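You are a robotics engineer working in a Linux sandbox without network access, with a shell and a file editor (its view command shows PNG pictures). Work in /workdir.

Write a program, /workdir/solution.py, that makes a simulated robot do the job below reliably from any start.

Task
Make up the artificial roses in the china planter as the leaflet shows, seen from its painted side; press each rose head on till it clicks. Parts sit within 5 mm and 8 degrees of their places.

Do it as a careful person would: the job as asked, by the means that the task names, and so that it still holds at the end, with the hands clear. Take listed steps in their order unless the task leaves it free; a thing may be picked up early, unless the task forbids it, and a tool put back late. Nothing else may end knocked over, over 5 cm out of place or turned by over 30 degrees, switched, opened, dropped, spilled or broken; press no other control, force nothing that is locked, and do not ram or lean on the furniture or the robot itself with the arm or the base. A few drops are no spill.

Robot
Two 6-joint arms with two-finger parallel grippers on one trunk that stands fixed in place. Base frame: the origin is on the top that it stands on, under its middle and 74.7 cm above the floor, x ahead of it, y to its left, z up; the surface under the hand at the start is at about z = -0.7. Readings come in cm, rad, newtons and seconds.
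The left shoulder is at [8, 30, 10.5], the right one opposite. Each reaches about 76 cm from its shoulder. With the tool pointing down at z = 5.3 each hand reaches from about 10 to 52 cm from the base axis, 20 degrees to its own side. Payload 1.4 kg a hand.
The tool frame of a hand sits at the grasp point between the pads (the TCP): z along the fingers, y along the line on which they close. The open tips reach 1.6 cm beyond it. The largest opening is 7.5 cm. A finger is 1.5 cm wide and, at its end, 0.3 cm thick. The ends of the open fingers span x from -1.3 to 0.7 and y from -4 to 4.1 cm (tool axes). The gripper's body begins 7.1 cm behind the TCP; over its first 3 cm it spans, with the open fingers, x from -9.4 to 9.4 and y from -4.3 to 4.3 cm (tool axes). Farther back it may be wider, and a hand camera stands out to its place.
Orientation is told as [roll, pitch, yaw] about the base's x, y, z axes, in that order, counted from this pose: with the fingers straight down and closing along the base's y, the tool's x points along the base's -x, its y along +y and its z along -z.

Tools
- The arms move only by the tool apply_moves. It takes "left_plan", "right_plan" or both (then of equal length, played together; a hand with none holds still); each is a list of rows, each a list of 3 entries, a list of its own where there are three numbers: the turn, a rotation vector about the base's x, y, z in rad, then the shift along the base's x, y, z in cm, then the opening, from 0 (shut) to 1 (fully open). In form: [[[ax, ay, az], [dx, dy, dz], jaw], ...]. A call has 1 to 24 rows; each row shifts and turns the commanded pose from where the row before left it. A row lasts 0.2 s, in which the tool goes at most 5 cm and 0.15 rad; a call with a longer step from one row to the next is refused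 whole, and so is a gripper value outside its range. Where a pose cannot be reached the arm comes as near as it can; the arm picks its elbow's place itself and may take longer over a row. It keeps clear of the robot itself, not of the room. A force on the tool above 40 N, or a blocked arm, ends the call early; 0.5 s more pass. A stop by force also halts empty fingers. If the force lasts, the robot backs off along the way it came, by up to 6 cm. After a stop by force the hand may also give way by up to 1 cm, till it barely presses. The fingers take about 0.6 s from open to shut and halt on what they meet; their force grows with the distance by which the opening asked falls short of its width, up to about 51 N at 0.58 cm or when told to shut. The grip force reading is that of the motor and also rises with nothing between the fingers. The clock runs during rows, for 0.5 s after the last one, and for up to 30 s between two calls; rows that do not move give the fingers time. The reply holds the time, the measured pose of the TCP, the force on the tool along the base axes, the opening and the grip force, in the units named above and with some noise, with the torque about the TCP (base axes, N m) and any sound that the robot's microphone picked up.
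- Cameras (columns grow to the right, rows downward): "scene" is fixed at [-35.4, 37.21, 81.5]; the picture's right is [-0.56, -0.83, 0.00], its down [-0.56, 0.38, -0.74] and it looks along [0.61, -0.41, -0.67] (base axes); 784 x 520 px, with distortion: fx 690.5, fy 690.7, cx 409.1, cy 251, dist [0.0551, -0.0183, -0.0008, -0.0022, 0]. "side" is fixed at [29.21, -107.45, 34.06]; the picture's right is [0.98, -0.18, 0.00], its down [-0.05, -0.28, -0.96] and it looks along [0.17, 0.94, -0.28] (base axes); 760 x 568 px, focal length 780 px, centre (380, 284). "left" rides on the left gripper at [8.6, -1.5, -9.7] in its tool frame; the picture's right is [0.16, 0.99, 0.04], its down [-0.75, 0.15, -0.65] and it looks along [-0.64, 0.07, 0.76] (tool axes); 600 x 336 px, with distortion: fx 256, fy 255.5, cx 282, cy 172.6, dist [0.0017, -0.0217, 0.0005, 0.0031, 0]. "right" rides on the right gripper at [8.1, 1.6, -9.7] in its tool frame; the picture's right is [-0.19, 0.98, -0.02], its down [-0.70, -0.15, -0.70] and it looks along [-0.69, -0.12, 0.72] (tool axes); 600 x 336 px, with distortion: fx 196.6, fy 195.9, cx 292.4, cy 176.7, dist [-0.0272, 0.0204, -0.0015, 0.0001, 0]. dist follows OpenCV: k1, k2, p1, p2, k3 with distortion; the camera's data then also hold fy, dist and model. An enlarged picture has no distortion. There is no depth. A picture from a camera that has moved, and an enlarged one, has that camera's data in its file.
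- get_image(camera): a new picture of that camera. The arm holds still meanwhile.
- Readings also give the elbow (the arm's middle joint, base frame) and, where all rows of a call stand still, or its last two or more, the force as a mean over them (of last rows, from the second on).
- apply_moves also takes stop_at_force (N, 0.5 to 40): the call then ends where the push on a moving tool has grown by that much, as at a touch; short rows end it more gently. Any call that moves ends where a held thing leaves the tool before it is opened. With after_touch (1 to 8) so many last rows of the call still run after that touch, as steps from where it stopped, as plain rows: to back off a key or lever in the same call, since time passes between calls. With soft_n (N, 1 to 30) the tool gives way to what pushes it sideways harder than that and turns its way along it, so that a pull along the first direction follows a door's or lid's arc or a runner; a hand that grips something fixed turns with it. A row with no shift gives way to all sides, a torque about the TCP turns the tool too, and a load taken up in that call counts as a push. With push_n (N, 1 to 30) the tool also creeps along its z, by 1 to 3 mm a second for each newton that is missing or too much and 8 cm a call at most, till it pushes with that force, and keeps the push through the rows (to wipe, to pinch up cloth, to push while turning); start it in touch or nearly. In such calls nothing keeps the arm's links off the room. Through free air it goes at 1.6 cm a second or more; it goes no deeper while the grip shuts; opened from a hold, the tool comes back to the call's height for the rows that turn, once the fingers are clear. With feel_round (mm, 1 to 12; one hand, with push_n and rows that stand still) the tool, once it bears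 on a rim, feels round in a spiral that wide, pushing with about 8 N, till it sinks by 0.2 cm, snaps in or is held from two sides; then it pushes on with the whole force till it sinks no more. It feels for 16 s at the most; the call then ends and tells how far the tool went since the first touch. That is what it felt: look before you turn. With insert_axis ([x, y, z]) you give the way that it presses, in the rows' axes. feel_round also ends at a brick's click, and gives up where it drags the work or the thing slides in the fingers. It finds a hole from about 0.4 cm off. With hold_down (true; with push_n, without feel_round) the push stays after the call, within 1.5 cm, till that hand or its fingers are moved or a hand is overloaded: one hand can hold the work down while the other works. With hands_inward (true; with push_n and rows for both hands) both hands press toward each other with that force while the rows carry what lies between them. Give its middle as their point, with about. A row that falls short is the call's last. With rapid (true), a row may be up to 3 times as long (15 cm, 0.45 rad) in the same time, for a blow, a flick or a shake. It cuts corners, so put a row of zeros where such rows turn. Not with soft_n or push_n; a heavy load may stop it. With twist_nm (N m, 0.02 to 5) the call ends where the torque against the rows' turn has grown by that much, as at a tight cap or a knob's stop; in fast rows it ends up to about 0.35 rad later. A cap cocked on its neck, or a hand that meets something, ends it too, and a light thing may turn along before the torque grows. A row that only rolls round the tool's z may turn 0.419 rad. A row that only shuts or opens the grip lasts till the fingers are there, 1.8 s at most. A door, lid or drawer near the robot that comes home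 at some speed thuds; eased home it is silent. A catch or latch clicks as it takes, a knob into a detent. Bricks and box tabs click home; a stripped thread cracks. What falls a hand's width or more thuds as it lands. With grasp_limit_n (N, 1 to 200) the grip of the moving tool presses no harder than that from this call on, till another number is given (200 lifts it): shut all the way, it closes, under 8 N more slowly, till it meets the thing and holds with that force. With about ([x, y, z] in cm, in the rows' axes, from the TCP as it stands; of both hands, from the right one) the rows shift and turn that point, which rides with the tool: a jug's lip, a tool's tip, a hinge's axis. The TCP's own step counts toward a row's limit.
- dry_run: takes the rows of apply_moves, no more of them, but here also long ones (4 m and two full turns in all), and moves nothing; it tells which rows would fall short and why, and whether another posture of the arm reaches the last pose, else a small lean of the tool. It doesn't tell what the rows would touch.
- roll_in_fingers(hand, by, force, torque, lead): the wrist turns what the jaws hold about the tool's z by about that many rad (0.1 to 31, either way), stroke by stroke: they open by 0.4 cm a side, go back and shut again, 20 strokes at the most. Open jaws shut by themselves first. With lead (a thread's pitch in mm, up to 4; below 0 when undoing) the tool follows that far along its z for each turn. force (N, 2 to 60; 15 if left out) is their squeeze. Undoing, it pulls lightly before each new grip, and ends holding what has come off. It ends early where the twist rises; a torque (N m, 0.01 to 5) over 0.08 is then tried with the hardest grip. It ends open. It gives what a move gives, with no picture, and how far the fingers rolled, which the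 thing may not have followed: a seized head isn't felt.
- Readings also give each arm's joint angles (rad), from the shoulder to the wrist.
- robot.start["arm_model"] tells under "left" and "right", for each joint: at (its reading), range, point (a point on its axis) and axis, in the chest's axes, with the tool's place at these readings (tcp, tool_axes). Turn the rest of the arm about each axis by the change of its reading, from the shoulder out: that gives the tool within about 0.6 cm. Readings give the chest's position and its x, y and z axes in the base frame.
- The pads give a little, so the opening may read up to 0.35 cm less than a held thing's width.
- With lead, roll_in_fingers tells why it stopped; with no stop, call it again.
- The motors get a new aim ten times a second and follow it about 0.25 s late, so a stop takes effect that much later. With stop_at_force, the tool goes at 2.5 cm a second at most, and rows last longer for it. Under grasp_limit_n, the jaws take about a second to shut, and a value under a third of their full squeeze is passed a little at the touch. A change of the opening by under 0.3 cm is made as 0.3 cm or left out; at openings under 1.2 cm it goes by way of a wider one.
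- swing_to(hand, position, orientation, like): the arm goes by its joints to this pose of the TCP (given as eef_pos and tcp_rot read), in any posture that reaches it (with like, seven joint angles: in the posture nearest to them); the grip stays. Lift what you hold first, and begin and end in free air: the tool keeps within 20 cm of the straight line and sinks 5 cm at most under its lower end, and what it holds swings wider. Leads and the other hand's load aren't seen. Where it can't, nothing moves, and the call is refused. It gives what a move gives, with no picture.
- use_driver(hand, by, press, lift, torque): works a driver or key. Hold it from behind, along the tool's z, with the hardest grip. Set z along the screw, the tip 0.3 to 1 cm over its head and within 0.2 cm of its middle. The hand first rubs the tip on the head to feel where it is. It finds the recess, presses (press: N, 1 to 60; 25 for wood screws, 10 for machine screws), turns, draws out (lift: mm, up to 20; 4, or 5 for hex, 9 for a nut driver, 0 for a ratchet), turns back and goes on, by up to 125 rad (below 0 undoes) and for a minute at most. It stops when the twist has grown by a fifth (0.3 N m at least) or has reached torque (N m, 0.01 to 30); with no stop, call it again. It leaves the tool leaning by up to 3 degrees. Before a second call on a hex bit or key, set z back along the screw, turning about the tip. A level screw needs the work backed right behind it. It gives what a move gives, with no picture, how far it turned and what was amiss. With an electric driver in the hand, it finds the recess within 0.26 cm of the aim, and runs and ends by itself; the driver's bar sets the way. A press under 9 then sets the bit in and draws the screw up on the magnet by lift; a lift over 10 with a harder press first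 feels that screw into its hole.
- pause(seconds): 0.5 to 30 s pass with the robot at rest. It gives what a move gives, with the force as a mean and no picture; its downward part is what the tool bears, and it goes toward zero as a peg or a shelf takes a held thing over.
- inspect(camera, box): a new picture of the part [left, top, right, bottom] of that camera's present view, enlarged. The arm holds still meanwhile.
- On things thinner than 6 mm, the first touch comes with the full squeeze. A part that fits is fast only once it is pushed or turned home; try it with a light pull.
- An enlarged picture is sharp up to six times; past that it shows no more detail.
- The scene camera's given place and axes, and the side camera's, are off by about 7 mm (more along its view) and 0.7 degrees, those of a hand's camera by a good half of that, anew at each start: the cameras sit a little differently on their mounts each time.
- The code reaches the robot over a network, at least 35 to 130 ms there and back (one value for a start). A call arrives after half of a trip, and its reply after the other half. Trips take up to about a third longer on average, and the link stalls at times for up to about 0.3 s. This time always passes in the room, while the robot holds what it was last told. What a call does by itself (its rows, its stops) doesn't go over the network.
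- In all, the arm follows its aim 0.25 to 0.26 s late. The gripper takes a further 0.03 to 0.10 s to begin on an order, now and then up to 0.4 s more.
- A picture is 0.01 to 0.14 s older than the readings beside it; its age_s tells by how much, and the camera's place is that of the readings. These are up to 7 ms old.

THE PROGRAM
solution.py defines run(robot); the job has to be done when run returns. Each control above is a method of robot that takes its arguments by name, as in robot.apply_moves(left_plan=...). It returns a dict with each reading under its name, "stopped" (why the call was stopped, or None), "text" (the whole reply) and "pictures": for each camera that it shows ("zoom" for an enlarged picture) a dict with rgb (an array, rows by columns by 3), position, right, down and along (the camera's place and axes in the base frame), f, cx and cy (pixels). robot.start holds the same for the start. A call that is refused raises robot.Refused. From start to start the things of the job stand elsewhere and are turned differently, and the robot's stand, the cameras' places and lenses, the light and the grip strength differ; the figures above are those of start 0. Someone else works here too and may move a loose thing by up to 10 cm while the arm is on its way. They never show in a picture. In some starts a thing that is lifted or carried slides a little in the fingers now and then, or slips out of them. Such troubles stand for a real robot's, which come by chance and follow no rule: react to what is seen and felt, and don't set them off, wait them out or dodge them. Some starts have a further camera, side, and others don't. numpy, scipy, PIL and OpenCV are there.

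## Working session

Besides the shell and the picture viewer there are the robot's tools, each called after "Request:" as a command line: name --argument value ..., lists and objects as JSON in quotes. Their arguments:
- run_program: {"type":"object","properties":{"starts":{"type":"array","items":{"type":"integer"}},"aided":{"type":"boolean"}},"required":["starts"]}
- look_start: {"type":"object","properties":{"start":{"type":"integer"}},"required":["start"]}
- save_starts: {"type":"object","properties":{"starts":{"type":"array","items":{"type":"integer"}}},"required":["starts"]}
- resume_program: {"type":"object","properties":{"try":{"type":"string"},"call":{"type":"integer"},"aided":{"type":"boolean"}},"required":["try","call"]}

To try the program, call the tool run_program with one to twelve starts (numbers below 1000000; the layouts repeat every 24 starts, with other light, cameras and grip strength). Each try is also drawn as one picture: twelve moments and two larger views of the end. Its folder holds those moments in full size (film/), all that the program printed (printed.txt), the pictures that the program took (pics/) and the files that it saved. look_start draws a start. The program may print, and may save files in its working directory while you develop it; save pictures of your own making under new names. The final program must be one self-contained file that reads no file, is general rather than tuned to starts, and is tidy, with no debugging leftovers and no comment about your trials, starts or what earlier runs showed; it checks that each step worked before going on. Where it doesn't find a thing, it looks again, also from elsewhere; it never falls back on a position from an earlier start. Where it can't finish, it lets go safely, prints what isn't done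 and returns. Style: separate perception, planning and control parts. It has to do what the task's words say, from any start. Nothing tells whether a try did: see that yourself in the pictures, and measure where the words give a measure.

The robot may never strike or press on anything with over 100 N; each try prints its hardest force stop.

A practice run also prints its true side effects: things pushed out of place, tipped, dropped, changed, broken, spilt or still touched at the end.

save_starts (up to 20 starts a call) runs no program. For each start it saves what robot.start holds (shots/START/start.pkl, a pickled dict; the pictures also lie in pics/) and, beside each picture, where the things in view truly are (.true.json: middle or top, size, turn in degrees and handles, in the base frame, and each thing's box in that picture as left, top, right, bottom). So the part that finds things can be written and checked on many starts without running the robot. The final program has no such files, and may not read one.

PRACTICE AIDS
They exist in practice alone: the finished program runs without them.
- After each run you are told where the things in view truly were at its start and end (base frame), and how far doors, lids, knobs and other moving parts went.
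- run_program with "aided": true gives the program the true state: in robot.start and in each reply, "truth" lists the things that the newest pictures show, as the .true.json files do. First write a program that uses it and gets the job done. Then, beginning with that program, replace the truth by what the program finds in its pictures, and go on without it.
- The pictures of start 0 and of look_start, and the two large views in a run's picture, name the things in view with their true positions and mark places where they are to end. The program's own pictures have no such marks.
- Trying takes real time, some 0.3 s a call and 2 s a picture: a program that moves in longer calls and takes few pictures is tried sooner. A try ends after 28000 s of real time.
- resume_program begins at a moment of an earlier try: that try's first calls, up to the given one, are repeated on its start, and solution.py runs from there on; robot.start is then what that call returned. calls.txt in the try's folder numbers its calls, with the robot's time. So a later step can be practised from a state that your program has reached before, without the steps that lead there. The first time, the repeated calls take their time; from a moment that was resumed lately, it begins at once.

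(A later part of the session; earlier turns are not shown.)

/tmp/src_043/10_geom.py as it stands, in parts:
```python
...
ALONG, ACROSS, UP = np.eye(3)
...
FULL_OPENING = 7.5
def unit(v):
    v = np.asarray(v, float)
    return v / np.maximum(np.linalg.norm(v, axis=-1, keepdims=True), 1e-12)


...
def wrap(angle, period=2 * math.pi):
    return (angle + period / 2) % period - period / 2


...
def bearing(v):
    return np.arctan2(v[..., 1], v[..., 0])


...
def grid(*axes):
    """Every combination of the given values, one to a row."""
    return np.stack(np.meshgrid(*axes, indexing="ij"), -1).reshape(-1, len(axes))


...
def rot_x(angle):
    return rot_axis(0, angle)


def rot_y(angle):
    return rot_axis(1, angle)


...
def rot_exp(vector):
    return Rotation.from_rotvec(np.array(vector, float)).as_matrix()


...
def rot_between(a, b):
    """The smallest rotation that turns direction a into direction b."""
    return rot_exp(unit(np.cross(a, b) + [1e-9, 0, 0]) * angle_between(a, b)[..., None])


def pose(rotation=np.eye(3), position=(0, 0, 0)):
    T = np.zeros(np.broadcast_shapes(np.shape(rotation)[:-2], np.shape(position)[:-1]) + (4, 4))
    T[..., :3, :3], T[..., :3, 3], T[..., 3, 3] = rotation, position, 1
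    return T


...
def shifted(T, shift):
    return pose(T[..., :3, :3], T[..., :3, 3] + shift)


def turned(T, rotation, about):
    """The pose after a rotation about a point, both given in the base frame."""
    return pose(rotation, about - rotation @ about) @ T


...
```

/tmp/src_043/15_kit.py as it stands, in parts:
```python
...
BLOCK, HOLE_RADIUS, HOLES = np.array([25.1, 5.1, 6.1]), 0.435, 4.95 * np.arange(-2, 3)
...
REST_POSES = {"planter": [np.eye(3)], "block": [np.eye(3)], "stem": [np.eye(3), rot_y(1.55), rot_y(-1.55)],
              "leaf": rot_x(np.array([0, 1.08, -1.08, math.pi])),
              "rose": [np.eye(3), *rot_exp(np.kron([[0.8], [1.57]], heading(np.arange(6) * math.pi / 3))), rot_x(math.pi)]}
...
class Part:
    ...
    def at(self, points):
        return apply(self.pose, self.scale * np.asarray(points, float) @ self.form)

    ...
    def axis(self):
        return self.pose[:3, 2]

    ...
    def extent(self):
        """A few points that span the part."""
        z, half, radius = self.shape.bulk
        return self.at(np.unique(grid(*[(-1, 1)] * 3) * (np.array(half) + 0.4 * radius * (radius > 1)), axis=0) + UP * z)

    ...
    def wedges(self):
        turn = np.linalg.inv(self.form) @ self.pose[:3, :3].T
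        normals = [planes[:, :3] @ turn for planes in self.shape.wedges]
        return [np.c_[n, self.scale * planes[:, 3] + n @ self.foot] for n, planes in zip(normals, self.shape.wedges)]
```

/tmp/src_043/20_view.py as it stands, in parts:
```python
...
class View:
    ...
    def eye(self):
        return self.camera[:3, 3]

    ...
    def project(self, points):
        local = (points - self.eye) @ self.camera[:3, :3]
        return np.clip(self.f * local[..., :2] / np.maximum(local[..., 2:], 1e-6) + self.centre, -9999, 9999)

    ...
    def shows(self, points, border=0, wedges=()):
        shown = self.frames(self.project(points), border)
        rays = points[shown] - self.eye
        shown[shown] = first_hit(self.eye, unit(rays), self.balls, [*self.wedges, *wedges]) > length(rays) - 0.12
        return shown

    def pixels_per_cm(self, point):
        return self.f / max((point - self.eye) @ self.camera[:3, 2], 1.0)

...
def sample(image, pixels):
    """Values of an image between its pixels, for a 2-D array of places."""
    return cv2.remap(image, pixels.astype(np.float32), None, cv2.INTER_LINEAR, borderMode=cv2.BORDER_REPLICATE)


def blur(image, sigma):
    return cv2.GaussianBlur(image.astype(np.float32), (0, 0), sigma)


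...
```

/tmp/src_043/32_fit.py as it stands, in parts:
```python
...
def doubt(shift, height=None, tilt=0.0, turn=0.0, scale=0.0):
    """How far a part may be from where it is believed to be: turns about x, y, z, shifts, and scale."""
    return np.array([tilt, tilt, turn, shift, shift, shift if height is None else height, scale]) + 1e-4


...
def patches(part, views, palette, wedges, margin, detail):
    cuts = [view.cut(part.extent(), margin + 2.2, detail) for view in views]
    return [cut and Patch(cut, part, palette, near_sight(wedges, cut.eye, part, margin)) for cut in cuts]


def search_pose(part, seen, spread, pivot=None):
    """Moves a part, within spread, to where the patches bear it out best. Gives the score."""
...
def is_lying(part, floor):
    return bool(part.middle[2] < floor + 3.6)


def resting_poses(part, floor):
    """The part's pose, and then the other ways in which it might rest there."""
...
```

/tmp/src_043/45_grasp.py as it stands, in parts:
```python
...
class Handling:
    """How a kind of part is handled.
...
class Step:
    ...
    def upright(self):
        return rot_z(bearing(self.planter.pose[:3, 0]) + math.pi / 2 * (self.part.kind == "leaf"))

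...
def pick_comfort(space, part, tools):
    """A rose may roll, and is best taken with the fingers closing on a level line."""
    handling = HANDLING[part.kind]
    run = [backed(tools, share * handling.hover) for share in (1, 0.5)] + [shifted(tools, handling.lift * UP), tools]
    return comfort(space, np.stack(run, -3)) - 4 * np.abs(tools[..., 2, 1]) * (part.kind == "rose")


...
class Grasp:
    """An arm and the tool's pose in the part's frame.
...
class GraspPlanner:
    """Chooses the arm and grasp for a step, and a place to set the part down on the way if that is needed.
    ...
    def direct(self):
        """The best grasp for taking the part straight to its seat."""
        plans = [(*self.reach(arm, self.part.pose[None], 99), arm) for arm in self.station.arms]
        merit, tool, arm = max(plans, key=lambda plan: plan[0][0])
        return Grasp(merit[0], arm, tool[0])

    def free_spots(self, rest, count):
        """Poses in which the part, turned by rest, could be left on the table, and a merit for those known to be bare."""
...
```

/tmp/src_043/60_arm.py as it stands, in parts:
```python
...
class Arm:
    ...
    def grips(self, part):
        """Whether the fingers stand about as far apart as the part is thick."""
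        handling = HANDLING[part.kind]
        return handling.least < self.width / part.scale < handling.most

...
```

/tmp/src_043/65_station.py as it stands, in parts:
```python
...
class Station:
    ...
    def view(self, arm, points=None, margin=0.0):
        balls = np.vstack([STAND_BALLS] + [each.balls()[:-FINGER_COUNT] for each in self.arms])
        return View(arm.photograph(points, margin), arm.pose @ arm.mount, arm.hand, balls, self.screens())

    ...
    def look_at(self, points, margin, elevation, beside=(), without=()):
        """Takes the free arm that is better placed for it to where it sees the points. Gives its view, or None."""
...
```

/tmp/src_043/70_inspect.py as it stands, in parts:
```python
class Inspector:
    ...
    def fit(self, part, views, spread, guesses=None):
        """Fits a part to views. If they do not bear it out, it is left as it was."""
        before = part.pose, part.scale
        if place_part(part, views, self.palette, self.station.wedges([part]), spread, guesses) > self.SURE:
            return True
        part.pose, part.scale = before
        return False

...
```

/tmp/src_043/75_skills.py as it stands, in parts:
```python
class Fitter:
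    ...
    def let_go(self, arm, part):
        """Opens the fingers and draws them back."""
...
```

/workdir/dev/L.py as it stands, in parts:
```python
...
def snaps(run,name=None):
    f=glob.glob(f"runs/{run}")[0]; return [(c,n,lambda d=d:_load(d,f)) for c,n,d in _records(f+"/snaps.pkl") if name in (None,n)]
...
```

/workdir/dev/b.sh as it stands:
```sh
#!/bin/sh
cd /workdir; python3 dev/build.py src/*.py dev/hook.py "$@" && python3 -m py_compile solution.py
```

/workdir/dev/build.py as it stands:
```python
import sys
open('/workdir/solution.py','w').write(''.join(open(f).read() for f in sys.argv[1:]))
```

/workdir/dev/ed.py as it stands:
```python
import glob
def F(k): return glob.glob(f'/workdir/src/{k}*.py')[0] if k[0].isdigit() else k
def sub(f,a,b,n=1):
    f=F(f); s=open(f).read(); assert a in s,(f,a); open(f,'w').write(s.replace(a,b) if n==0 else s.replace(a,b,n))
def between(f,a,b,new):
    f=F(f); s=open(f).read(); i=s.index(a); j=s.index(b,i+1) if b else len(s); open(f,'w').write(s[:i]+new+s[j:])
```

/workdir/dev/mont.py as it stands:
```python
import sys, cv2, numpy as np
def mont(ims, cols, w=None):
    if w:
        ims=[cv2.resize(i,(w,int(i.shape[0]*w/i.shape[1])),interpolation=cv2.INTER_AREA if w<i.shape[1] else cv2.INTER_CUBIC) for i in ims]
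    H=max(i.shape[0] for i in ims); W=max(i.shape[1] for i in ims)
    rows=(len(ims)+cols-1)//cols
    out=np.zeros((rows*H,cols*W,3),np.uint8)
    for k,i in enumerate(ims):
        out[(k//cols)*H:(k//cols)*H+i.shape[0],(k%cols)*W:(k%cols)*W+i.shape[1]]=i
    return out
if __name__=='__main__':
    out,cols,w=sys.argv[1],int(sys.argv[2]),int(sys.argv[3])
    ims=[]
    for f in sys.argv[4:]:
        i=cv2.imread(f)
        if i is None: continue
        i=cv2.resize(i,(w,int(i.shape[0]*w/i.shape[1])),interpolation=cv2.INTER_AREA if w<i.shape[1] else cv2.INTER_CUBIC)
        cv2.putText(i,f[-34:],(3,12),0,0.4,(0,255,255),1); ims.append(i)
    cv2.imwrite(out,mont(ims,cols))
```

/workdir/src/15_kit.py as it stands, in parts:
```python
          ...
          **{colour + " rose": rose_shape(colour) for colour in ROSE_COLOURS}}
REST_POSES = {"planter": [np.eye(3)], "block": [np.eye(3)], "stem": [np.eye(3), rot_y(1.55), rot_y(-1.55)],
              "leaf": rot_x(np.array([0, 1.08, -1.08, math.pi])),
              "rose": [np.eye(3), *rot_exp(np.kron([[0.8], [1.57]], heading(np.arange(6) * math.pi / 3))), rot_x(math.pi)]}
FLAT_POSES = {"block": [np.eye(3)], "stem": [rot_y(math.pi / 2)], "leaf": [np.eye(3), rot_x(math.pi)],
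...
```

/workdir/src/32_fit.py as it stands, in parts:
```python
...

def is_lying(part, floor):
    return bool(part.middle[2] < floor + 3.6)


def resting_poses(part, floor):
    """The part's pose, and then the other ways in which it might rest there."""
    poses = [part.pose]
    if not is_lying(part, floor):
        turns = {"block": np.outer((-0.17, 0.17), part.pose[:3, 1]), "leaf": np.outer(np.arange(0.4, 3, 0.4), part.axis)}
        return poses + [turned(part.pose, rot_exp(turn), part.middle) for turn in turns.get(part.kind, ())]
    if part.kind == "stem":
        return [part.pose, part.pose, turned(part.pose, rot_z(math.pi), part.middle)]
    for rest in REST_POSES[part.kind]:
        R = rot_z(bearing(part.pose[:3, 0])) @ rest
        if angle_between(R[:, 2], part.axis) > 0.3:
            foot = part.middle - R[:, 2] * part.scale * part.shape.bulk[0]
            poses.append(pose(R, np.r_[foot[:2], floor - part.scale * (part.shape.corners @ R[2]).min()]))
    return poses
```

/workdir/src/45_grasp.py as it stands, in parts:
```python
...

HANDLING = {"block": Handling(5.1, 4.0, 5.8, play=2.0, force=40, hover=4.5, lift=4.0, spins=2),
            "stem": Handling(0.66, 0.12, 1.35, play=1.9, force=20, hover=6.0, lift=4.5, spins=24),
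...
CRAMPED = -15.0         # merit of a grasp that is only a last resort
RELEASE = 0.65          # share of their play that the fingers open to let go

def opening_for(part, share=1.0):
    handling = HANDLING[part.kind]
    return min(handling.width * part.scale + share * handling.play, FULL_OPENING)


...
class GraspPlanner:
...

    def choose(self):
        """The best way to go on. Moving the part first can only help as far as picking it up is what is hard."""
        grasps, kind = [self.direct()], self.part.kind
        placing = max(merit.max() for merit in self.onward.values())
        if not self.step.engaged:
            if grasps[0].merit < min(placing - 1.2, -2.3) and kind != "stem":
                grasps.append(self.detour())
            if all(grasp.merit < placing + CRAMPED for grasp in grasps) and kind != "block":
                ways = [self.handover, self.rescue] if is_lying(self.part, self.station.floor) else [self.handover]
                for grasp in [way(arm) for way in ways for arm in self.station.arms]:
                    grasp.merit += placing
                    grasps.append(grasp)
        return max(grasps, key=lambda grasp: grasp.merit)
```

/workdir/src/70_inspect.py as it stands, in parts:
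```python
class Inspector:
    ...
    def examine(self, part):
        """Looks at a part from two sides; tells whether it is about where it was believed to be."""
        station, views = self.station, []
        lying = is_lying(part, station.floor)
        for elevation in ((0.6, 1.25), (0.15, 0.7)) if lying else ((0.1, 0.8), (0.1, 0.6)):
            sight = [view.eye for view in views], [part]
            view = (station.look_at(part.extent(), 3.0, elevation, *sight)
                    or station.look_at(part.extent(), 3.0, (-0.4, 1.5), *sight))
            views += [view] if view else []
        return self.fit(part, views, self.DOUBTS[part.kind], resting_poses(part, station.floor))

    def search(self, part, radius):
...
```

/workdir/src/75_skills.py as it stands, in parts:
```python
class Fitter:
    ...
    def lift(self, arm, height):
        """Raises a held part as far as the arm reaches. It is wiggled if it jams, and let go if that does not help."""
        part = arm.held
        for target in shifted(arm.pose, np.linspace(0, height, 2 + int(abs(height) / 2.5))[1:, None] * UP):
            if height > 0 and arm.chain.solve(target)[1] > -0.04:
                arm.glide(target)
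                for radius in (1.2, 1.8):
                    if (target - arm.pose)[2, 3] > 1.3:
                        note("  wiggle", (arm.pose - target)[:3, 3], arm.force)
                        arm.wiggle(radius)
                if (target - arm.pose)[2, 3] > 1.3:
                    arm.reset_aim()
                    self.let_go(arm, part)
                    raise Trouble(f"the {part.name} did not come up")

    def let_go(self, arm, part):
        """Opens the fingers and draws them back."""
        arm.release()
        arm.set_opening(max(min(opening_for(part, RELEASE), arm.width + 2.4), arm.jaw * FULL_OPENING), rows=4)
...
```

```bash
cd /workdir && sed -n 1,144p src/32_fit.py; sed -n 44,60p runs/043_start183/notes.txt | cut -c1-170
```

```text
# ---- Fitting the parts' shapes to pictures ----

def doubt(shift, height=None, tilt=0.0, turn=0.0, scale=0.0):
    """How far a part may be from where it is believed to be: turns about x, y, z, shifts, and scale."""
    return np.array([tilt, tilt, turn, shift, shift, shift if height is None else height, scale]) + 1e-4


def displace(part, change, pivot):
    part.pose = turned(part.pose, rot_exp(change[:3]), pivot)
    part.pose = shifted(part.pose, change[3:6] + change[6] * (part.foot - pivot))
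    part.scale *= 1 + change[6]


def near_sight(wedges, eye, part, margin):
    """Those wedges that may stand between the eye and a part."""
    line = np.linspace(part.middle, eye, 30)
    reach = length(part.extent() - part.middle).max() + margin + 1.5
    return [planes for planes in wedges if (line @ planes[:, :3].T - planes[:, 3]).max(1).min() < reach]


class Patch:
    """The piece of one view that shows one part, with its edges and colours worked out."""

    def __init__(self, view, part, palette, wedges):
        self.view, self.part, self.wedges = view, part, wedges
        self.detail = view.pixels_per_cm(part.middle)
        level = blur(np.log(view.rgb.astype(np.float32) + 14), 1.1)
        self.slope = [cv2.Sobel(level, cv2.CV_32F, *order, scale=0.125) for order in ((1, 0), (0, 1))]
        xx, yy, xy = ((self.slope[i] * self.slope[j]).sum(2) for i, j in ((0, 0), (1, 1), (0, 1)))
        strongest = cv2.dilate(xx + yy, np.ones((5, 5), np.uint8)) + 0.022 ** 2
        masks = [palette.mask(view, colour) for colour in part.shape.clouds]
        self.maps = np.dstack([(xx - yy) / strongest, 2 * xy / strongest, masks[0], masks[-1]])

    def edges(self):
        """The part's edge points that this view should show, their normals in the picture, and their spacing."""
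        part, view = self.part, self.view
        points, tangents = part.shape.edges(part.local(view.eye))
        points, ahead = part.at(points), part.at(points + 0.01 * tangents)
        shown = view.shows(points, 3, self.wedges + part.wedges())
        along = unit(view.project(ahead[shown]) - view.project(points[shown]))
        return points[shown], along[:, ::-1] * [1, -1], length(tangents[shown])

    def outline(self, corners, width):
        """Pairs of points just inside and just outside the outline of one of the part's pieces."""
        view, corners = self.view, self.part.at(corners)
        loop = corners[cv2.convexHull(np.float32(view.project(corners)), returnPoints=False)[:, 0]]
        loop = np.vstack([loop, loop[0]])
        steps = np.diff(loop, axis=0)
        along = np.r_[0, np.cumsum(length(steps))]
        marks = np.linspace(0, along[-1], 2 + int(along[-1] / max(1.5 * self.part.shape.spacing, 0.06 * min(along[-1], 15))))[:-1]
        side = np.clip(np.searchsorted(along, marks, "right") - 1, 0, len(steps) - 1)
        points = loop[side] + unit(steps)[side] * (marks - along[side])[:, None]
        out = width * unit(np.cross(steps[side], points - view.eye))
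        free = np.isinf(first_hit(view.eye, unit(points + out - view.eye), None, self.part.wedges()))
        free &= view.shows(points, 0, self.wedges) & view.shows(points + out, 0, self.wedges)
        return (points - 0.6 * out)[free], (points + 0.6 * out)[free]

    def clouds(self):
        clouds = [self.part.at(cloud) for cloud in self.part.shape.clouds.values()]
        return [cloud[self.view.shows(cloud, 0, self.wedges + self.part.wedges())] for cloud in clouds]

    def probes(self, width):
        """Points and their weights on the maps; a part that is where it is thought to be scores high."""
        points, normals, _ = self.edges()
        twice, gain = 2 * bearing(normals), math.hypot(1, width * self.detail) / (len(points) + 12)
        probes = [np.c_[points, gain * np.cos(twice), gain * np.sin(twice), np.zeros((len(points), 2))]]
        colours, regions = list(self.part.shape.clouds), [(cloud, k, 0.3) for k, cloud in enumerate(self.clouds())]
        for colour, corners in self.part.shape.pieces:
            inside, outside = self.outline(corners, width + 0.12)
            regions += [(inside, colours.index(colour), 1.0), (outside, colours.index(colour), -1.0)]
        total = 10 + sum(len(points) * max(weight, 0) for points, _, weight in regions)
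        for points, channel, weight in regions:
            probes.append(np.c_[points, np.tile(np.eye(4)[2 + channel] * 2 * weight / total, (len(points), 1))])
        probes = np.float32(np.vstack(probes))
        return probes[:, :3], probes[:, 3:]

    def cover(self):
        """How much of the part should show here, and how much of that has its colour."""
        cloud = self.clouds()[-1]
        if not len(cloud):
            return 0.0, 0.0
        cloud = cloud + 0.2 * (self.part.middle - cloud) * (self.part.kind == "rose")
        count = len(list(self.part.shape.clouds.values())[-1]) / 2
        return len(cloud) / count, sample(self.maps[..., 3], self.view.project(cloud)[None]).sum() / count

    def edge_strength(self, pixels, normals, offsets):
        """How sharply the colour changes across the model's edges, at some offsets from them."""
        places = pixels[:, None] + offsets[:, None] * normals[:, None]
        dx, dy = (sample(slope, places) for slope in self.slope)
        nx, ny = normals.T[:, :, None, None]
        return np.maximum(length(dx * nx + dy * ny) - 1.5 * length(dy * nx - dx * ny), 0)

    def match(self, shift, window):
        """Finds the part's edges in the picture, all moved alike by up to window cm from shift pixels.

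        Gives the model's points, their normals, where each was found, how well, and its likely error.
        """
        points, normals, spacing = self.edges()
        if len(points) < 5:
            return np.zeros((0, 3)), np.zeros((0, 2)), np.zeros((0, 2)), np.zeros(0), np.zeros(0)
        pixels = self.view.project(points) + shift
        slack, window = np.maximum((0.03 + 0.08 * spacing) * self.detail, 1.2), window * self.detail
        half = int(1.5 * window + 3 * slack.max()) + 2
        offsets = np.arange(-half, half + 1)
        strength = self.edge_strength(pixels, normals, offsets)
        peaks = (strength >= ndimage.maximum_filter1d(strength, 3)) * strength ** 2 / (strength ** 2 + 0.018 ** 2)
        smooth = ndimage.gaussian_filter1d(peaks, 0.7 * slack.min())
        moves = grid(*[np.linspace(-window, window, 2 * int(window) + 3)] * 2)
        rows = np.arange(len(points))
        votes = smooth[rows, np.rint(moves @ normals.T).astype(int) + half].sum(1)
        expected = normals @ moves[np.argmax(votes * np.exp(-0.25 * (length(moves) / window) ** 2))]
        worth = peaks * np.exp(-0.5 * ((offsets - expected[:, None]) / (1.5 * slack[:, None])) ** 2)
        best = (worth * strength ** 0.3)[:, 1:-1].argmax(1) + 1
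        found = offsets[best] + peak_offset(*(strength[rows, best + step] for step in (-1, 0, 1)))
        noise = 0.02 + 0.06 * spacing + 0.4 / self.detail
        return points, normals, pixels + found[:, None] * normals, worth[rows, best], noise


def patches(part, views, palette, wedges, margin, detail):
    cuts = [view.cut(part.extent(), margin + 2.2, detail) for view in views]
    return [cut and Patch(cut, part, palette, near_sight(wedges, cut.eye, part, margin)) for cut in cuts]


def search_pose(part, seen, spread, pivot=None):
    """Moves a part, within spread, to where the patches bear it out best. Gives the score."""
    pivot = part.middle if pivot is None else pivot
    size = length(part.extent() - pivot).max()
    reach = max(spread[3:6].max(), 0.7 * size * spread[:3].max())
    total, root, score = np.zeros(7), np.diag(spread), 0.0
    for stage, width in enumerate([w for w in (0.7, 0.35, 0.2) if w < 0.6 * reach] + [0.12, 0.1]):
        tests = [(patch.view, blur(patch.maps, width * patch.detail), *patch.probes(width)) for patch in seen]
        mean = np.zeros(7)
        for count in (300 if stage else 1200, 250, 200):
            tries = mean + RANDOM.normal(size=(count, 7)) @ root.T
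            turns = rot_exp(tries[:, :3]) * (1 + tries[:, 6, None, None])
            scores = -0.012 * (((total + tries) / spread) ** 2).sum(1)
            for view, maps, points, weights in tests:
                if len(points):
                    moved = apply(pose(turns, pivot + tries[:, 3:6]), points - pivot)
                    scores += sample(maps, view.project(moved)).reshape(count, -1) @ weights.ravel() / len(tests)
            best = tries[np.argsort(-scores)[:20]]
            mean, score = np.average(best, 0, np.linspace(1, 0, 20) ** 2), scores.max()
[385|47|286] take block -0.81 right tilt 0.35 [0.   0.   6.14] [ 22.31 -10.55   0.3 ] None
[391|47|290]   place block 1.65 [0.97] 0.94 [ 22.2  -10.52   0.37] [-0.  0.  1.]
[391|47|290]   confirm [-0.02  0.11 -0.07]
[395|47|294]   grip [ 0.   -0.02 -0.08] 5.48 [0.4 0.1 1.5]
[399|47|296]   carry -0.5 [ 0.58  0.56  1.27  1.12 -0.28 -0.88]
[402|47|297]   !! apply_moves stopped in row 7 (right hand): the held thing left the tool; the commanded pose is now the measured one None
[403|47|299] TROUBLE the block slipped out of the fingers
[411|47|308]   place block 0.31 [0.4 0.6] 0.0 [41.06 -3.9   1.07] [0.01 0.01 1.  ]
[418|48|312]   place block 0.08 [0.3  0.44] 0.02 [38.09 -4.93 10.94] [-0.28 -0.07  0.96]
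[444|49|333] block [0.7, 0.6, 0.59] [1.11, 0.95, 1.0]
[449|50|337]   place block 1.17 [0.35 0.26] 0.93 [27.68 -4.51  0.42] [-0. -0.  1.]
[501|52|398] block [0.63, 0.59, 0.57] [1.16, 0.87, 1.01]
[506|53|402]   place block 1.35 [0.35 0.43] 0.92 [27.69 -4.35  0.34] [-0.02  0.    1.  ]
[567|56|465] block [0.72, 0.63, 0.59] [1.23, 0.98, 0.97]
[575|56|470]   place block 1.33 [0.57 0.42] 0.88 [27.71 -4.66 -0.02] [0.05 0.01 1.  ]
[575|56|470] TROUBLE the block was not found
[582|57|477]   place block 1.09 [0.57 0.4 ] 0.68 [28.01 -4.5   0.56] [ 0.01 -0.01  1.  ]
```

```bash
cd /workdir && cat dev/L.py; cat src/20_view.py; cat dev/show.py | head -30; sed -n 60,100p src/34_survey.py
```

```text
import sys,pickle,json,glob,os,time
sys.path.insert(0,'/workdir/dev'); os.chdir('/workdir')
from mont import mont
for _f in sorted(glob.glob('/workdir/src/*.py'))+['dev/hook.py']: exec(compile(open(_f).read(),_f,'exec'))
def note(*a): print(*[round(float(v),2) if isinstance(v,(float,np.floating)) else v for v in a])
def snaps(run,name=None):
    f=glob.glob(f"runs/{run}")[0]; return [(c,n,lambda d=d:_load(d,f)) for c,n,d in _records(f+"/snaps.pkl") if name in (None,n)]
def unpack(d):
    v=View.__new__(View); v.maps={}; v.__dict__.update(d); v.rgb=cv2.imdecode(d['rgb'],1); return v
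def loadlog(run):
    D=pickle.load(open(f'runs/{run}/log.pkl','rb')); D['views']=[unpack(d) for d in D['views']]
    D['close']=[(t,[unpack(d) for d in V]) for t,V in D.get('close',[])]
    S,size=D['sheet']; Lv=pose(rot_between(S[:3,2],sheet_pose(np.zeros(3),bearing(S[:3,2]))[:3,2])); D['sheet']=Lv@S,size
    for v in D['views']+[v for t,V in D['close'] for v in V]:
        v.camera=Lv@v.camera; v.balls=np.c_[apply(Lv,v.balls[:,:3]),v.balls[:,3]]; v.wedges=[np.c_[apply(Lv,w[:,:3]),w[:,3]] for w in v.wedges]
    return D
def save(ims,cols,f='/tmp/m.png'): cv2.imwrite(f,mont([np.ascontiguousarray(i[...,::-1]) for i in ims],cols))
def truth(s):
    th={}
    for f in glob.glob(f'shots/{s}/pics/*.true.json'):
        for t in json.load(open(f))['things']: th[(t['name'],tuple(t['centre']))]=t
    return list(th.values())
def draw(v,parts,col=(255,0,255),im=None):
    im=v.rgb.copy() if im is None else im
    for p in parts:
        P=p.at(p.shape.edges(apply(inverse(p.pose),v.eye)/p.scale)[0]); P=P[v.shows(P,0,p.wedges())]
        for u in v.project(P): cv2.circle(im,tuple(int(k) for k in np.round(u*8)),7,col,-1,cv2.LINE_AA,3)
        if p.kind=='rose': cv2.polylines(im,[cv2.convexHull(v.project(p.at(revolved(*PETALS))).astype(np.int32))],True,col,1)
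    return im


# =============================================================================================
# Perception
# =============================================================================================

RANGE_STEP = 4


class View:
    """An undistorted picture, its camera's pose, and the robot's parts that may stand in its way."""

    def __init__(self, picture, camera, hand=None, balls=None, wedges=()):
        self.rgb = np.ascontiguousarray(picture["rgb"])
        self.f, self.centre = picture["f"], np.array([picture["cx"], picture["cy"]]) - 0.5
        self.size = np.array(self.rgb.shape[1::-1])
        self.camera, self.hand, self.balls, self.wedges = camera, hand, balls, wedges

    @property
    def eye(self):
        return self.camera[:3, 3]

    @property
    def matrix(self):
        return np.array([[self.f, 0, self.centre[0]], [0, self.f, self.centre[1]], [0, 0, 1]])

    def project(self, points):
        local = (points - self.eye) @ self.camera[:3, :3]
        return np.clip(self.f * local[..., :2] / np.maximum(local[..., 2:], 1e-6) + self.centre, -9999, 9999)

    def rays(self, pixels):
        return unit(np.c_[(pixels - self.centre) / self.f, np.ones(len(pixels))]) @ self.camera[:3, :3].T

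    def frames(self, pixels, border=0):
        return ((pixels >= border) & (pixels <= self.size - 1 - border)).all(-1)

    def shows(self, points, border=0, wedges=()):
        shown = self.frames(self.project(points), border)
        rays = points[shown] - self.eye
        shown[shown] = first_hit(self.eye, unit(rays), self.balls, [*self.wedges, *wedges]) > length(rays) - 0.12
        return shown

    def pixels_per_cm(self, point):
        return self.f / max((point - self.eye) @ self.camera[:3, 2], 1.0)

    def free_range(self, balls, wedges):
        """For squares of RANGE_STEP pixels, the distance at which a ball or a wedge blocks the view."""
        columns, rows = (np.arange(0, size, RANGE_STEP) + (RANGE_STEP - 1) / 2 for size in self.size)
        reach = first_hit(self.eye, self.rays(grid(rows, columns)[:, ::-1]), balls, wedges)
        return np.float32(np.minimum(reach, 999).reshape(len(rows), len(columns)))

    def cut(self, points, margin, detail):
        """The part of the picture round some points, with at most detail pixels a cm; None if it is outside."""
        scale, pixels = self.pixels_per_cm(points.mean(0)), self.project(points)
        low = np.clip(pixels.min(0) - margin * scale, 0, self.size).astype(int)
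        high = np.clip(pixels.max(0) + margin * scale, 0, self.size).astype(int)
        factor = min(1.0, detail / scale)
        if ((high - low) * factor).min() < 8:
            return None
        rgb = cv2.resize(self.rgb[low[1]:high[1], low[0]:high[0]], None, fx=factor, fy=factor,
                         interpolation=cv2.INTER_AREA)
        cx, cy = (self.centre + 0.5 - low) * factor
        return View(dict(rgb=rgb, f=self.f * factor, cx=cx, cy=cy), self.camera, self.hand, self.balls, self.wedges)


def sample(image, pixels):
    """Values of an image between its pixels, for a 2-D array of places."""
    return cv2.remap(image, pixels.astype(np.float32), None, cv2.INTER_LINEAR, borderMode=cv2.BORDER_REPLICATE)


def blur(image, sigma):
    return cv2.GaussianBlur(image.astype(np.float32), (0, 0), sigma)


def peak_offset(before, peak, after):
    return np.clip(0.5 * (before - after) / np.minimum(before - 2 * peak + after, -1e-9), -1, 1)
exec(open('dev/L.py').read())
def crop(v,P,r,size=330):
    c=v.project(P[None])[0]; k=size/(2*r*v.pixels_per_cm(P)); M=np.array([[k,0,size/2-k*c[0]],[0,k,size/2-k*c[1]]])
    w=View(dict(rgb=cv2.warpAffine(v.rgb,M,(size,size),flags=cv2.INTER_CUBIC),f=v.f*k,cx=k*v.centre[0]+M[0,2]+.5,cy=k*v.centre[1]+M[1,2]+.5),v.camera,v.hand,v.balls,v.wedges)
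    w.rgb=np.uint8(255*(w.rgb/255.)**.7); return w
def show(run,calls,r=None,size=330):
    ims=[]
    for c,n,get in snaps(run):
        if c not in calls or n not in('fit','fit_joint'): continue
        a=get(); I=a[0]; n=='fit_joint' and a[1].hold(a[2].part); [getattr(I,n)(*a[1:]) for _ in range(int(os.environ.get('N',1)))]
        parts,views,P=([a[1]],a[2],a[1].middle) if n=='fit' else ([a[2].part,a[2].base],a[3],a[2].part.foot+.5*UP)
        for v in views:
            w=crop(v,P,r or (2.2 if n!='fit' else length(parts[0].extent()-P).max()+2.5),size); im=w.rgb.copy(); w.centre=w.centre+DRIFT.get(v.camera.tobytes(),0)*w.pixels_per_cm(P)
            for p,col in zip(parts,((255,0,255),(255,255,0))):
                Q=p.at(p.shape.edges(p.local(w.eye))[0]); Q=Q[w.shows(Q,0,I.station.wedges())]
                for u in w.project(Q): cv2.circle(im,tuple(int(k) for k in np.round(u*8)),8,col,-1,cv2.LINE_AA,3)
                if p.kind=='rose': cv2.polylines(im,[cv2.convexHull(w.project(p.at(revolved(*PETALS))).astype(np.int32))],True,col,1)
            im=np.ascontiguousarray(im[::-1,::-1]) if w.camera[2,1]>0 else im
            cv2.putText(im,f'{c}{v.hand[0]}',(3,14),0,.5,(255,255,255),1); ims.append(im)
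    return ims
if __name__=='__main__':
    ims=[]; r=float(os.environ.get('R',0)); size=int(os.environ.get('S',330))
    for arg in sys.argv[1:]:
        run,cs=arg.split(':'); ims+=show(run,[int(c) for c in cs.split(',')],r,size)
    save(ims,min(1320//size,len(ims)))
        votes, voters = self.votes(colour, points, slack)
        return np.maximum(votes - 0.6, 0) / np.maximum(voters - 0.4, 1.2)

    def places(self, evidence, pieces, turns, floor, count):
        """The poses on the table at which a footprint fits a map best, with their scores."""
        turns = [rot_z(yaw) for yaw in np.linspace(0, math.pi, turns, endpoint=False)]
        scores = np.array([cv2.filter2D(evidence, -1, footprint_template([corners @ R.T for corners in pieces]))
                           for R in turns])
        best, found = np.where(within(self.region, self.cells), scores.max(0), -1), []
        for _ in range(count):
            i, j = np.unravel_index(best.argmax(), best.shape)
            found.append((best[i, j], pose(turns[scores[:, i, j].argmax()], self.cells[i, j] + floor * UP)))
            best[length(self.cells - self.cells[i, j]) < 3.5] = -1
        return found

    def best_views(self, part):
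        worth = [view.shows(part.extent(), 0, self.wedges).mean() ** 2 * view.pixels_per_cm(part.middle)
                 for view in self.views]
        return [self.views[k] for k in np.argsort(worth)[:-7:-1] if worth[k] > 0]

    def find(self, name, floor, scale, spread, rest=np.eye(3)):
        """The likeliest part of that name on the table, and how well the views bear it out."""
        shape = SHAPES[name]
        pieces = [corners @ rest.T for _, corners in shape.pieces]
        low, high = np.sort(shape.corners @ rest[2])[[0, -1]]
        thin = name in STEM_HEIGHT
        evidence = self.evidence(shape.pieces[-1][0], self.cells + UP * (floor + 0.75 * (high - low)), 5 if thin else 1)
        places = self.places(evidence ** 2, pieces, 1 if "rose" in name else 45, floor - low, 3)
        found = []
        for worth, place in places:
            part = Part(name, place @ pose(rest), scale)
            if worth > 0.6 * places[0][0] or not found:
                seen = [patch for patch in patches(part, self.best_views(part), self.palette, self.wedges, 2, 9) if patch]
                found.append((worth + 0.5 * search_pose(part, seen, spread), part))
        note(name, [round(float(w), 2) for w, _ in places], [round(float(w), 2) for w, _ in found])
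        return max(found, key=lambda item: item[0])

    def find_rack(self, floor, scale):
        """The pose of the rack, by the row of stems in it, and how well the views bear it out."""
        evidence = np.prod([self.evidence("green", self.cells + UP * (floor + z), 5) for z in (5.5, 8.5)], axis=0)
        return self.places(evidence, [ring(0.45, 0, 8, scale * x) for x in RACK_HOLES], 72, floor, 1)[0]
```

```bash
cd /workdir && cat > /tmp/h.py <<'E'
exec(open('dev/L.py').read())
def note(*a): pass
def hole_depth(view, block, wedges):
    discs = grid(np.linspace(-0.7, 0.7, 9), np.linspace(-0.7, 0.7, 9), [BLOCK[2] + 0.05])
    out=[]
    pts = block.at(grid(HOLES,[0],[0])[:,None]+discs)
    shown = view.shows(pts.mean(1), 6, wedges)
    detail = view.pixels_per_cm(block.top) * unit(view.eye - block.top) @ block.axis
    if shown.sum()<3: return None
    g = sample(blur(view.rgb[...,1],1.0), view.project(pts[shown]))
    return round(float(np.median(np.percentile(g,8,axis=1)/np.percentile(g,70,axis=1))),2), int(detail)
for run in sorted(glob.glob('runs/04[23]*')):
    run=run[5:]; n=0
    for c,_,get in snaps(run,'fit'):
        if c>(250 if '183' not in run else 480): break
        I,part,views,spread,*g=get()
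        if part.kind!='block' or len(views)<2 or not is_lying(part,I.station.floor): continue
        REST_POSES['block']=rot_x(np.array([0,1,-1,2])*math.pi/2)
        gs=resting_poses(part,I.station.floor); p0,s0=part.pose,part.scale
        seen=[p for p in patches(part,views,I.palette,I.station.wedges([part]),2*spread[3],8) if p]; sc=[]
        for k,gq in enumerate(gs):
            part.pose,part.scale=gq,s0; sc.append(search_pose(part,seen,np.maximum(spread,doubt(0,0,.2,.2)) if k else spread))
        part.pose,part.scale=p0,s0
        ok=I.fit(part,views,spread,gs); p1=part.pose; res=[]
        for k in range(4):
            R=rot_x(k*math.pi/2); part.pose=p1@pose(R,part.scale*(UP*BLOCK[2]/2-R[:,2]*(BLOCK[2]/2+.5*(k%2))))
            res.append([x for x in [hole_depth(v,part,I.station.wedges([part])) for v in views] if x and x[1]>2])
        print(run[9:],c,np.array(sc),ok,p1[2,2].round(1),res)
E
python3 /tmp/h.py
```

```text
145 132 [1.92 1.32 1.16 1.98] True -1.0 [[], [(0.95, 5), (0.94, 12)], [(0.46, 8), (0.39, 7)], []]
148 128 [1.92 1.2  0.99 1.98] True -1.0 [[], [(0.94, 11)], [(0.49, 6), (0.5, 10)], []]
148 204 [0.12 0.24 0.2  0.21] False 1.0 [[(0.9, 9), (0.79, 9)], [], [], [(0.92, 12)]]
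148 228 [1.9  1.37 1.53 2.01] True -1.0 [[], [], [(0.48, 9), (0.35, 6)], [(0.93, 8)]]
149 129 [1.95 1.55 1.62 2.  ] True 1.0 [[(0.36, 11), (0.33, 7)], [(0.93, 4)], [], [(0.95, 4)]]
152 127 [1.91 1.29 1.25 2.02] True -1.0 [[], [(0.96, 14)], [(0.45, 6), (0.45, 9)], []]
156 129 [1.8  1.43 1.39 1.86] True -1.0 [[], [(0.95, 15)], [(0.25, 9), (0.39, 7)], []]
157 195 [1.67 1.36 1.33 1.7 ] True 1.0 [[(0.21, 12), (0.44, 9)], [], [], [(0.93, 6), (0.93, 5)]]
158 130 [1.96 1.28 1.45 2.06] True -1.0 [[], [], [(0.51, 9), (0.28, 10)], [(0.93, 13)]]
163 128 [1.9  1.5  1.57 1.98] True -1.0 [[], [(0.9, 3)], [(0.44, 10), (0.5, 6)], [(0.93, 4)]]
164 130 [1.98 1.53 1.46 2.03] True -1.0 [[], [(0.95, 3), (0.92, 10)], [(0.38, 12), (0.46, 10)], []]
165 128 [2.01 1.48 1.47 2.06] True -1.0 [[], [(0.94, 7)], [(0.46, 10), (0.36, 8)], []]
166 123 [1.78 1.36 1.26 1.86] True -1.0 [[], [(0.95, 3), (0.95, 8)], [(0.52, 7), (0.54, 7)], []]
168 127 [1.96 1.53 1.4  2.05] True -1.0 [[], [(0.94, 10)], [(0.37, 8), (0.38, 9)], []]
170 124 [1.88 1.53 1.46 1.96] True -1.0 [[], [(0.96, 6), (0.95, 6)], [(0.37, 15), (0.49, 7)], []]
171 128 [1.98 1.34 1.29 2.03] True 1.0 [[(0.34, 12), (0.5, 6)], [], [], [(0.95, 7)]]
174 127 [1.89 1.42 1.5  1.94] True 1.0 [[(0.44, 9), (0.47, 7)], [], [], [(0.94, 9)]]
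175 125 [1.99 1.6  1.55 2.04] True 1.0 [[(0.35, 15), (0.43, 10)], [], [], [(0.93, 6)]]
177 127 [0.24 0.26 0.19 0.24] False 1.0 [[(0.91, 6), (0.94, 9)], [], [], [(0.82, 10)]]
177 151 [1.97 1.69 1.46 2.02] True 1.0 [[(0.41, 12), (0.46, 9)], [], [], [(0.94, 8), (0.94, 9)]]
178 128 [1.91 1.4  1.49 1.95] True 1.0 [[(0.41, 12), (0.34, 9)], [(0.88, 9)], [], [(0.93, 3)]]
179 124 [1.95 1.58 1.61 2.03] True -1.0 [[], [], [(0.45, 6), (0.36, 5)], [(0.92, 4)]]
183 127 [1.92 1.41 1.24 1.94] True 1.0 [[(0.53, 8)], [], [], [(0.95, 5), (0.95, 12)]]
183 337 [1.17 2.04 1.97 1.22] True 0.0 [[], [], [(0.71, 8)], [(0.97, 12), (0.98, 6)]]
183 402 [1.35 2.03 1.89 1.44] True 0.0 [[], [], [(0.66, 7), (0.6, 10)], [(0.98, 10), (0.98, 7)]]
184 127 [2.04 1.62 1.58 2.1 ] True 1.0 [[(0.33, 15), (0.51, 7)], [], [], [(0.94, 5)]]
185 133 [1.94 1.27 1.26 2.01] True -1.0 [[], [(0.93, 8)], [(0.31, 12), (0.32, 5)], []]
186 127 [1.66 1.47 1.39 1.73] True -1.0 [[], [(0.93, 7), (0.93, 8)], [(0.3, 13), (0.45, 8)], []]
```

```bash
cd /workdir && python3 - <<'E'
exec(open('dev/ed.py').read())
sub('15','''REST_POSES = {"planter": [np.eye(3)], "block": [np.eye(3)], "stem": [np.eye(3), rot_y(1.55), rot_y(-1.55)],
              "leaf": rot_x(np.array([0, 1.08, -1.08, math.pi])),
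''','''REST_POSES = {"planter": [np.eye(3)], "block": rot_x(np.array([0, 0.5, -0.5, 1]) * math.pi),
              "stem": rot_y(np.array([0, 1.55, -1.55])), "leaf": rot_x(np.array([0, 1.08, -1.08, math.pi])),
''')
sub('32','''def is_lying(part, floor):''','''def hole_shades(block, views, wedges):
    """For each view that shows the block's top well, how bright its holes are against the face round them."""
    holes = grid(HOLES, [0], [BLOCK[2] + 0.05])
    squares, shades = block.at(holes[:, None] + grid(*[np.linspace(-0.7, 0.7, 9)] * 2, [0])), []
    for view in views:
        shown = view.shows(block.at(holes), 6, wedges)
        if shown.sum() > 2 and view.pixels_per_cm(block.top) * unit(view.eye - block.top) @ block.axis > 4:
            dark, face = np.percentile(sample(blur(view.rgb[..., 1], 1.0), view.project(squares[shown])), (8, 70), 1)
            shades.append(np.median(dark / (face + 0.1)))
    return shades


def is_lying(part, floor):''')
sub('70','''        return self.fit(part, views, self.DOUBTS[part.kind], resting_poses(part, station.floor))
''','''        found = self.fit(part, views, self.DOUBTS[part.kind], resting_poses(part, station.floor))
        if found and lying and part.kind == "block":
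            found = self.find_top(part, views)
            self.fit(part, views, self.DOUBTS[part.kind])
        return found

    def find_top(self, block, views):
        """Tells the block's top from its bottom, by whether the one that can be seen has holes."""
        station = self.station
        for attempt in range(6):
            if attempt > 1:
                holes = block.at(grid(HOLES, [0], [BLOCK[2]]))
                views = filter(None, [station.look_at(holes, 1.5, (0.3, 1.0), [block.at(99 * ALONG)])])
            shades = hole_shades(block, views, station.wedges())
            if min(shades, default=1.0) > 0.8:
                block.pose = turned(block.pose, rot_exp(math.pi * block.pose[:3, 0]), block.middle)
            if shades:
                return True
        return False
''')
sub('45','Handling(5.1, 4.0, 5.8,','Handling(5.1, 4.0, 6.6,')
sub('45','''    return min(handling.width * part.scale + share * handling.play, FULL_OPENING)
''','''    width = BLOCK[2] if part.kind == "block" and abs(part.axis[2]) < 0.94 else handling.width
    return min(width * part.scale + share * handling.play, FULL_OPENING)
''')
sub('45','''RELEASE = 0.65 ''','''TIPPING = 1.12          # angle by which the block is rolled for it to drop onto its next face
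RELEASE = 0.65 ''')
sub('45','''    def choose(self):
        """The best way to go on. Moving the part first can only help as far as picking it up is what is hard."""
        grasps, kind = [self.direct()], self.part.kind
''','''    def righting(self):
        """The best grasp for rolling a block that has fallen over one face on, toward upright."""
        block, best = self.part, Grasp()
        roll = math.atan2(block.pose[2, 1], block.pose[2, 2])
        lower = BLOCK[2] - (BLOCK[1] if abs(block.axis[2]) < 0.7 else BLOCK[2]) / 2
        grasps = shifted((self.spins @ self.grips[:, None]).reshape(-1, 4, 4), -block.scale * lower * UP)
        grasps = pose(rot_x(-roll), block.scale * BLOCK[2] / 2 * UP) @ grasps
        spots, worth = self.free_spots(rot_x(roll - math.copysign(TIPPING, roll)), 1200)
        for arm, space in self.now.items():
            totals = pick_comfort(space, block, block.pose @ grasps) + np.repeat(self.merit, len(self.spins))
            totals = totals + pick_comfort(space, block, spots[:, None] @ grasps) + worth[:, None]
            if totals.max(initial=-np.inf) > best.merit:
                spot, grasp = np.unravel_index(totals.argmax(), totals.shape)
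                best = Grasp(totals.max(), arm, grasps[grasp], spots[spot])
        return best

    def choose(self):
        """The best way to go on. Moving the part first can only help as far as picking it up is what is hard."""
        if self.part.kind == "block" and self.part.axis[2] < 0.7:
            return self.righting()
        grasps, kind = [self.direct()], self.part.kind
''')
E
cat > /tmp/r.py <<'E'
exec(open('dev/L.py').read())
for run in sorted(glob.glob('runs/04[23]*')):
    run=run[5:]
    job,step=snaps(run,'take_step')[0][2](); st=job.station; b=step.part; p0=b.pose; out=[]
    for k in (1,-1,2):
        R=p0[:3,:3]@rot_x(k*math.pi/2); b.pose=p0
        b.pose=pose(R,np.r_[(b.middle-R[:,2]*b.scale*3.05)[:2],st.floor-b.scale*(b.shape.corners@R[2]).min()])
        t=time.time(); P=GraspPlanner(st,step); g=P.choose()
        out.append(f'{g.merit:.1f} '+('' if g.arm is None else f'{g.arm.hand[0]} {g.spot[:2,3].round()} {np.degrees(wrap(bearing(g.spot[:3,0]),math.pi)):.0f} n{len(P.free_spots(rot_x(.45),1200)[0])}'))
    print(run[9:],p0[:2,3].round(),out,round(time.time()-t,1))
E
python3 /tmp/r.py
```

```text
145 [ 22. -16.] ['-1.5 r [19. 22.] -24 n160', '-1.5 r [19. 16.] -1 n141', '-1.6 r [23. 16.] -31 n179'] 1.5
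148 [21.  5.] ['-1.7 r [ 52. -43.] 48 n237', '-1.6 r [ 50. -44.] -71 n265', '-1.6 r [ 53. -30.] 57 n256'] 2.0
149 [ 17. -21.] ['-1.7 r [29. 29.] -42 n402', '-1.7 r [25. 24.] 17 n396', '-1.9 r [27. 27.] -17 n433'] 3.1
152 [23. 23.] ['-1.8 l [47. 39.] 66 n225', '-2.0 l [ 27. -31.] -12 n226', '-1.8 l [ 23. -29.] -18 n223'] 1.7
156 [28.  0.] ['-1.5 r [ 52. -34.] 48 n239', '-1.5 l [ 18. -19.] -31 n271', '-1.5 r [ 50. -33.] 45 n285'] 2.2
157 [12.  6.] ['-1.5 l [ 24. -10.] 43 n157', '-1.4 l [ 16. -11.] -18 n166', '-1.7 l [ 28. -34.] 49 n162'] 1.1
158 [ 13. -12.] ['-1.7 l [ 34. -24.] 73 n330', '-1.6 r [ 51. -36.] -72 n341', '-1.6 r [ 52. -42.] -62 n339'] 2.7
163 [ 9. -2.] ['-3.5 r [ 35. -41.] 53 n268', '-3.3 r [ 54. -29.] -54 n287', '-3.0 r [22. 10.] -5 n264'] 2.6
164 [ 28. -24.] ['-1.8 r [31. 33.] -49 n278', '-1.8 r [25. 29.] 4 n276', '-1.8 r [27. 30.] -31 n288'] 2.4
165 [ 20. -17.] ['-1.9 r [28. 38.] -27 n213', '-1.5 r [14.  6.] 21 n210', '-1.9 r [32. 27.] -81 n210'] 1.3
166 [ 29. -25.] ['-1.6 r [29.  8.] -72 n292', '-1.6 r [21. 21.] 23 n262', '-1.8 r [21. 25.] 6 n287'] 2.0
168 [ 23. -25.] ['-1.9 r [19.  0.] 7 n280', '-1.9 r [14.  3.] 19 n293', '-2.1 r [23.  1.] -15 n282'] 2.6
170 [ 20. -17.] ['-2.0 l [51. 44.] -47 n196', '-1.8 r [22. 28.] 17 n206', '-2.0 l [53. 43.] -53 n224'] 1.6
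171 [ 27. -23.] ['-1.7 r [21. 11.] -33 n233', '-1.5 r [19. 13.] 22 n223', '-2.0 r [20.  7.] -7 n249'] 1.5
174 [23.  5.] ['-1.4 r [ 48. -42.] 33 n190', '-1.4 r [ 54. -46.] -62 n192', '-1.4 r [ 51. -37.] 63 n201'] 1.1
175 [20. 23.] ['-2.0 l [ 38. -16.] 37 n272', '-1.8 l [ 18. -12.] -17 n265', '-2.0 l [ 42. -29.] 29 n286'] 2.7
177 [36. 20.] ['-1.8 l [ 26. -27.] 44 n320', '-1.8 l [ 17. -30.] -17 n329', '-1.9 l [ 22. -15.] 24 n338'] 2.7
178 [ 17. -11.] ['-1.4 r [24. 24.] -37 n207', '-1.4 r [16. 21.] 29 n191', '-1.4 r [24. 19.] -48 n202'] 1.8
179 [ 18. -10.] ['-1.5 r [24. 29.] -16 n134', '-1.5 l [ 14. -22.] 3 n122', '-1.5 l [ 15. -18.] -15 n149'] 0.9
183 [ 22. -11.] ['-1.5 l [ 18. -20.] 24 n187', '-1.5 l [ 13. -16.] -31 n200', '-1.7 r [ 37. -32.] 44 n196'] 2.0
184 [23.  7.] ['-1.5 r [ 46. -37.] 47 n198', '-1.5 r [ 50. -32.] -67 n175', '-1.5 l [ 26. -29.] 29 n212'] 2.1
185 [ 23. -16.] ['-1.5 l [ 24. -19.] 44 n282', '-1.5 l [ 19. -17.] -36 n283', '-1.6 l [ 25. -15.] 48 n268'] 2.4
186 [15. -5.] ['-1.4 l [ 33. -30.] 42 n229', '-1.3 l [ 19. -28.] -26 n214', '-1.4 l [ 34. -29.] 58 n202'] 2.2
```

```bash
cd /workdir && python3 - <<'E'
exec(open('dev/ed.py').read())
sub('75','''                break
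        self.let_go(arm, part)

    def hand_over''','''                break
        self.let_go(arm, part)
        if part.kind == "block":
            part.pose = toppled(part)

    def hand_over''')
sub('32','''def resting_poses(part, floor):''','''def toppled(block):
    """The pose into which a block drops from standing on an edge."""
    corners, faces = block.extent(), np.vstack([block.pose[:3, :3].T, -block.pose[:3, :3].T])
    return turned(block.pose, rot_between(faces[faces[:, 2].argmax()], UP), corners[np.argsort(corners[:, 2])[:2]].mean(0))


def resting_poses(part, floor):''')
exec(open('dev/L.py').read())
print([(c,n) for c,n,_ in snaps('043_start183') if n in('take_step','fetch')])
E
ls exp; cat exp/$(ls -t exp | head -1)
```

```text
[(286, 'take_step'), (286, 'fetch'), (874, 'fetch')]
base1.py
base2.py
blk.py
e1.py
e10.py
e11.py
e12.py
e2.py
e3.py
e4.py
e5.py
e6.py
e7.py
e8.py
e9.py
r.py
s1.py
s2.py
s3.py
sw.py
turn.py
RESUME = ("033_start137", 1041, 14)
def _assemble(job):
    job.station.stem_axes = [unit(np.array([-.001, .005, 1]))]
    job.review()
    leaves = [s for s in job.steps if s.part.kind == "leaf"]
    for angles in ((0.3, -0.45, 0.25), (0, 0, 0), (0, 0, 0)):
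        for step, a in zip(leaves, angles):
            crown = next(each for each in job.steps if each.base is step.base and each.clicked)
            note("INJECT", a)
            plain = Fitter.straighten
            def wedge(self, arm, step):
                arm.set_opening(0.0, LIGHT_GRIP, 2)
                arm.settle(step.part.foot + 0.7 * heading(RANDOM.uniform(0, 6.28)), arm.grip[:3, 3], 0.1, 0.15, 2)
            Fitter.straighten = wedge
            try: job.fitter.set_right(crown, a)
            except Trouble as t: note("TROUBLE", t)
            Fitter.straighten = plain
        note("REVIEW"); job.review()
    Job.review = lambda job: None
Job.assemble = _assemble
```

```bash
cd /workdir && echo 'RESUME = ("043_start183", 286, 2)' > exp/r.py && dev/b.sh exp/r.py
```

```text
(no output)
```

Request:
resume_program --try "043_start183" --call 286 --aided true

```text
start 183: the program ran to its end; ended at 988 s after 318 calls; force stops 0; side effects: none; picture: runs/044_start183/film.png
truly, at the start (base frame, cm): china planter middle [41.0, -4.7, 3.0], turned -94.0 degrees; stem block middle [22.8, -10.6, 3.2], turned -115.0 degrees; short flower stem middle [38.8, 26.3, 6.8], turned -81.0 degrees; medium flower stem middle [41.0, 13.4, 8.6], turned -81.0 degrees; leaf pair middle [32.3, 37.6, 1.0], turned -91.0 degrees; long flower stem middle [37.9, 30.3, 10.4], turned -81.0 degrees; leaf pair middle [49.6, 4.6, 1.0], turned 0.0 degrees; medium flower stem middle [39.7, 22.2, 8.6], turned -81.0 degrees; leaf pair middle [15.4, 16.2, 1.0], turned 178.0 degrees; short flower stem middle [40.2, 17.5, 6.8], turned -81.0 degrees; blue rose head middle [52.5, -14.5, 1.8], turned 69.0 degrees; pink rose head middle [56.3, -37.6,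 1.8], turned 166.0 degrees; white rose head middle [26.6, -32.7, 1.8], turned -54.0 degrees; yellow rose head middle [46.7, -38.9, 2.9], turned -93.0 degrees; red rose head middle [39.2, -47.3, 2.9], turned 113.0 degrees; rose planter leaflet middle [66.6, -2.8, 13.8], turned -82.0 degrees
truly, at the end (base frame, cm): china planter middle [41.9, -11.5, 3.0], turned -94.0 degrees; stem block middle [41.9, -11.6, 4.3], turned -94.0 degrees; short flower stem middle [38.8, 26.3, 6.8], turned -81.0 degrees; medium flower stem middle [41.0, 13.4, 8.6], turned -81.0 degrees; leaf pair middle [32.3, 37.6, 1.0], turned -91.0 degrees; long flower stem middle [42.0, -11.8, 10.9], turned -140.0 degrees; leaf pair middle [49.6, 4.6, 1.0], turned 0.0 degrees; medium flower stem middle [39.7, 22.2, 8.6], turned -81.0 degrees; leaf pair middle [15.4, 16.2, 1.0], turned 178.0 degrees; short flower stem middle [40.2, 17.5, 6.8], turned -81.0 degrees; blue rose head middle [52.5, -14.5, 1.8], turned 69.0 degrees; pink rose head middle [56.3, -37.6, 1.8], turned 166.0 degrees; white rose head middle [26.6, -32.7, 1.8], turned -54.0 degrees; yellow rose head middle [46.7, -38.9, 2.9], turned -93.0 degrees; red rose head middle [39.2, -47.3, 2.9], turned 113.0 degrees
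```

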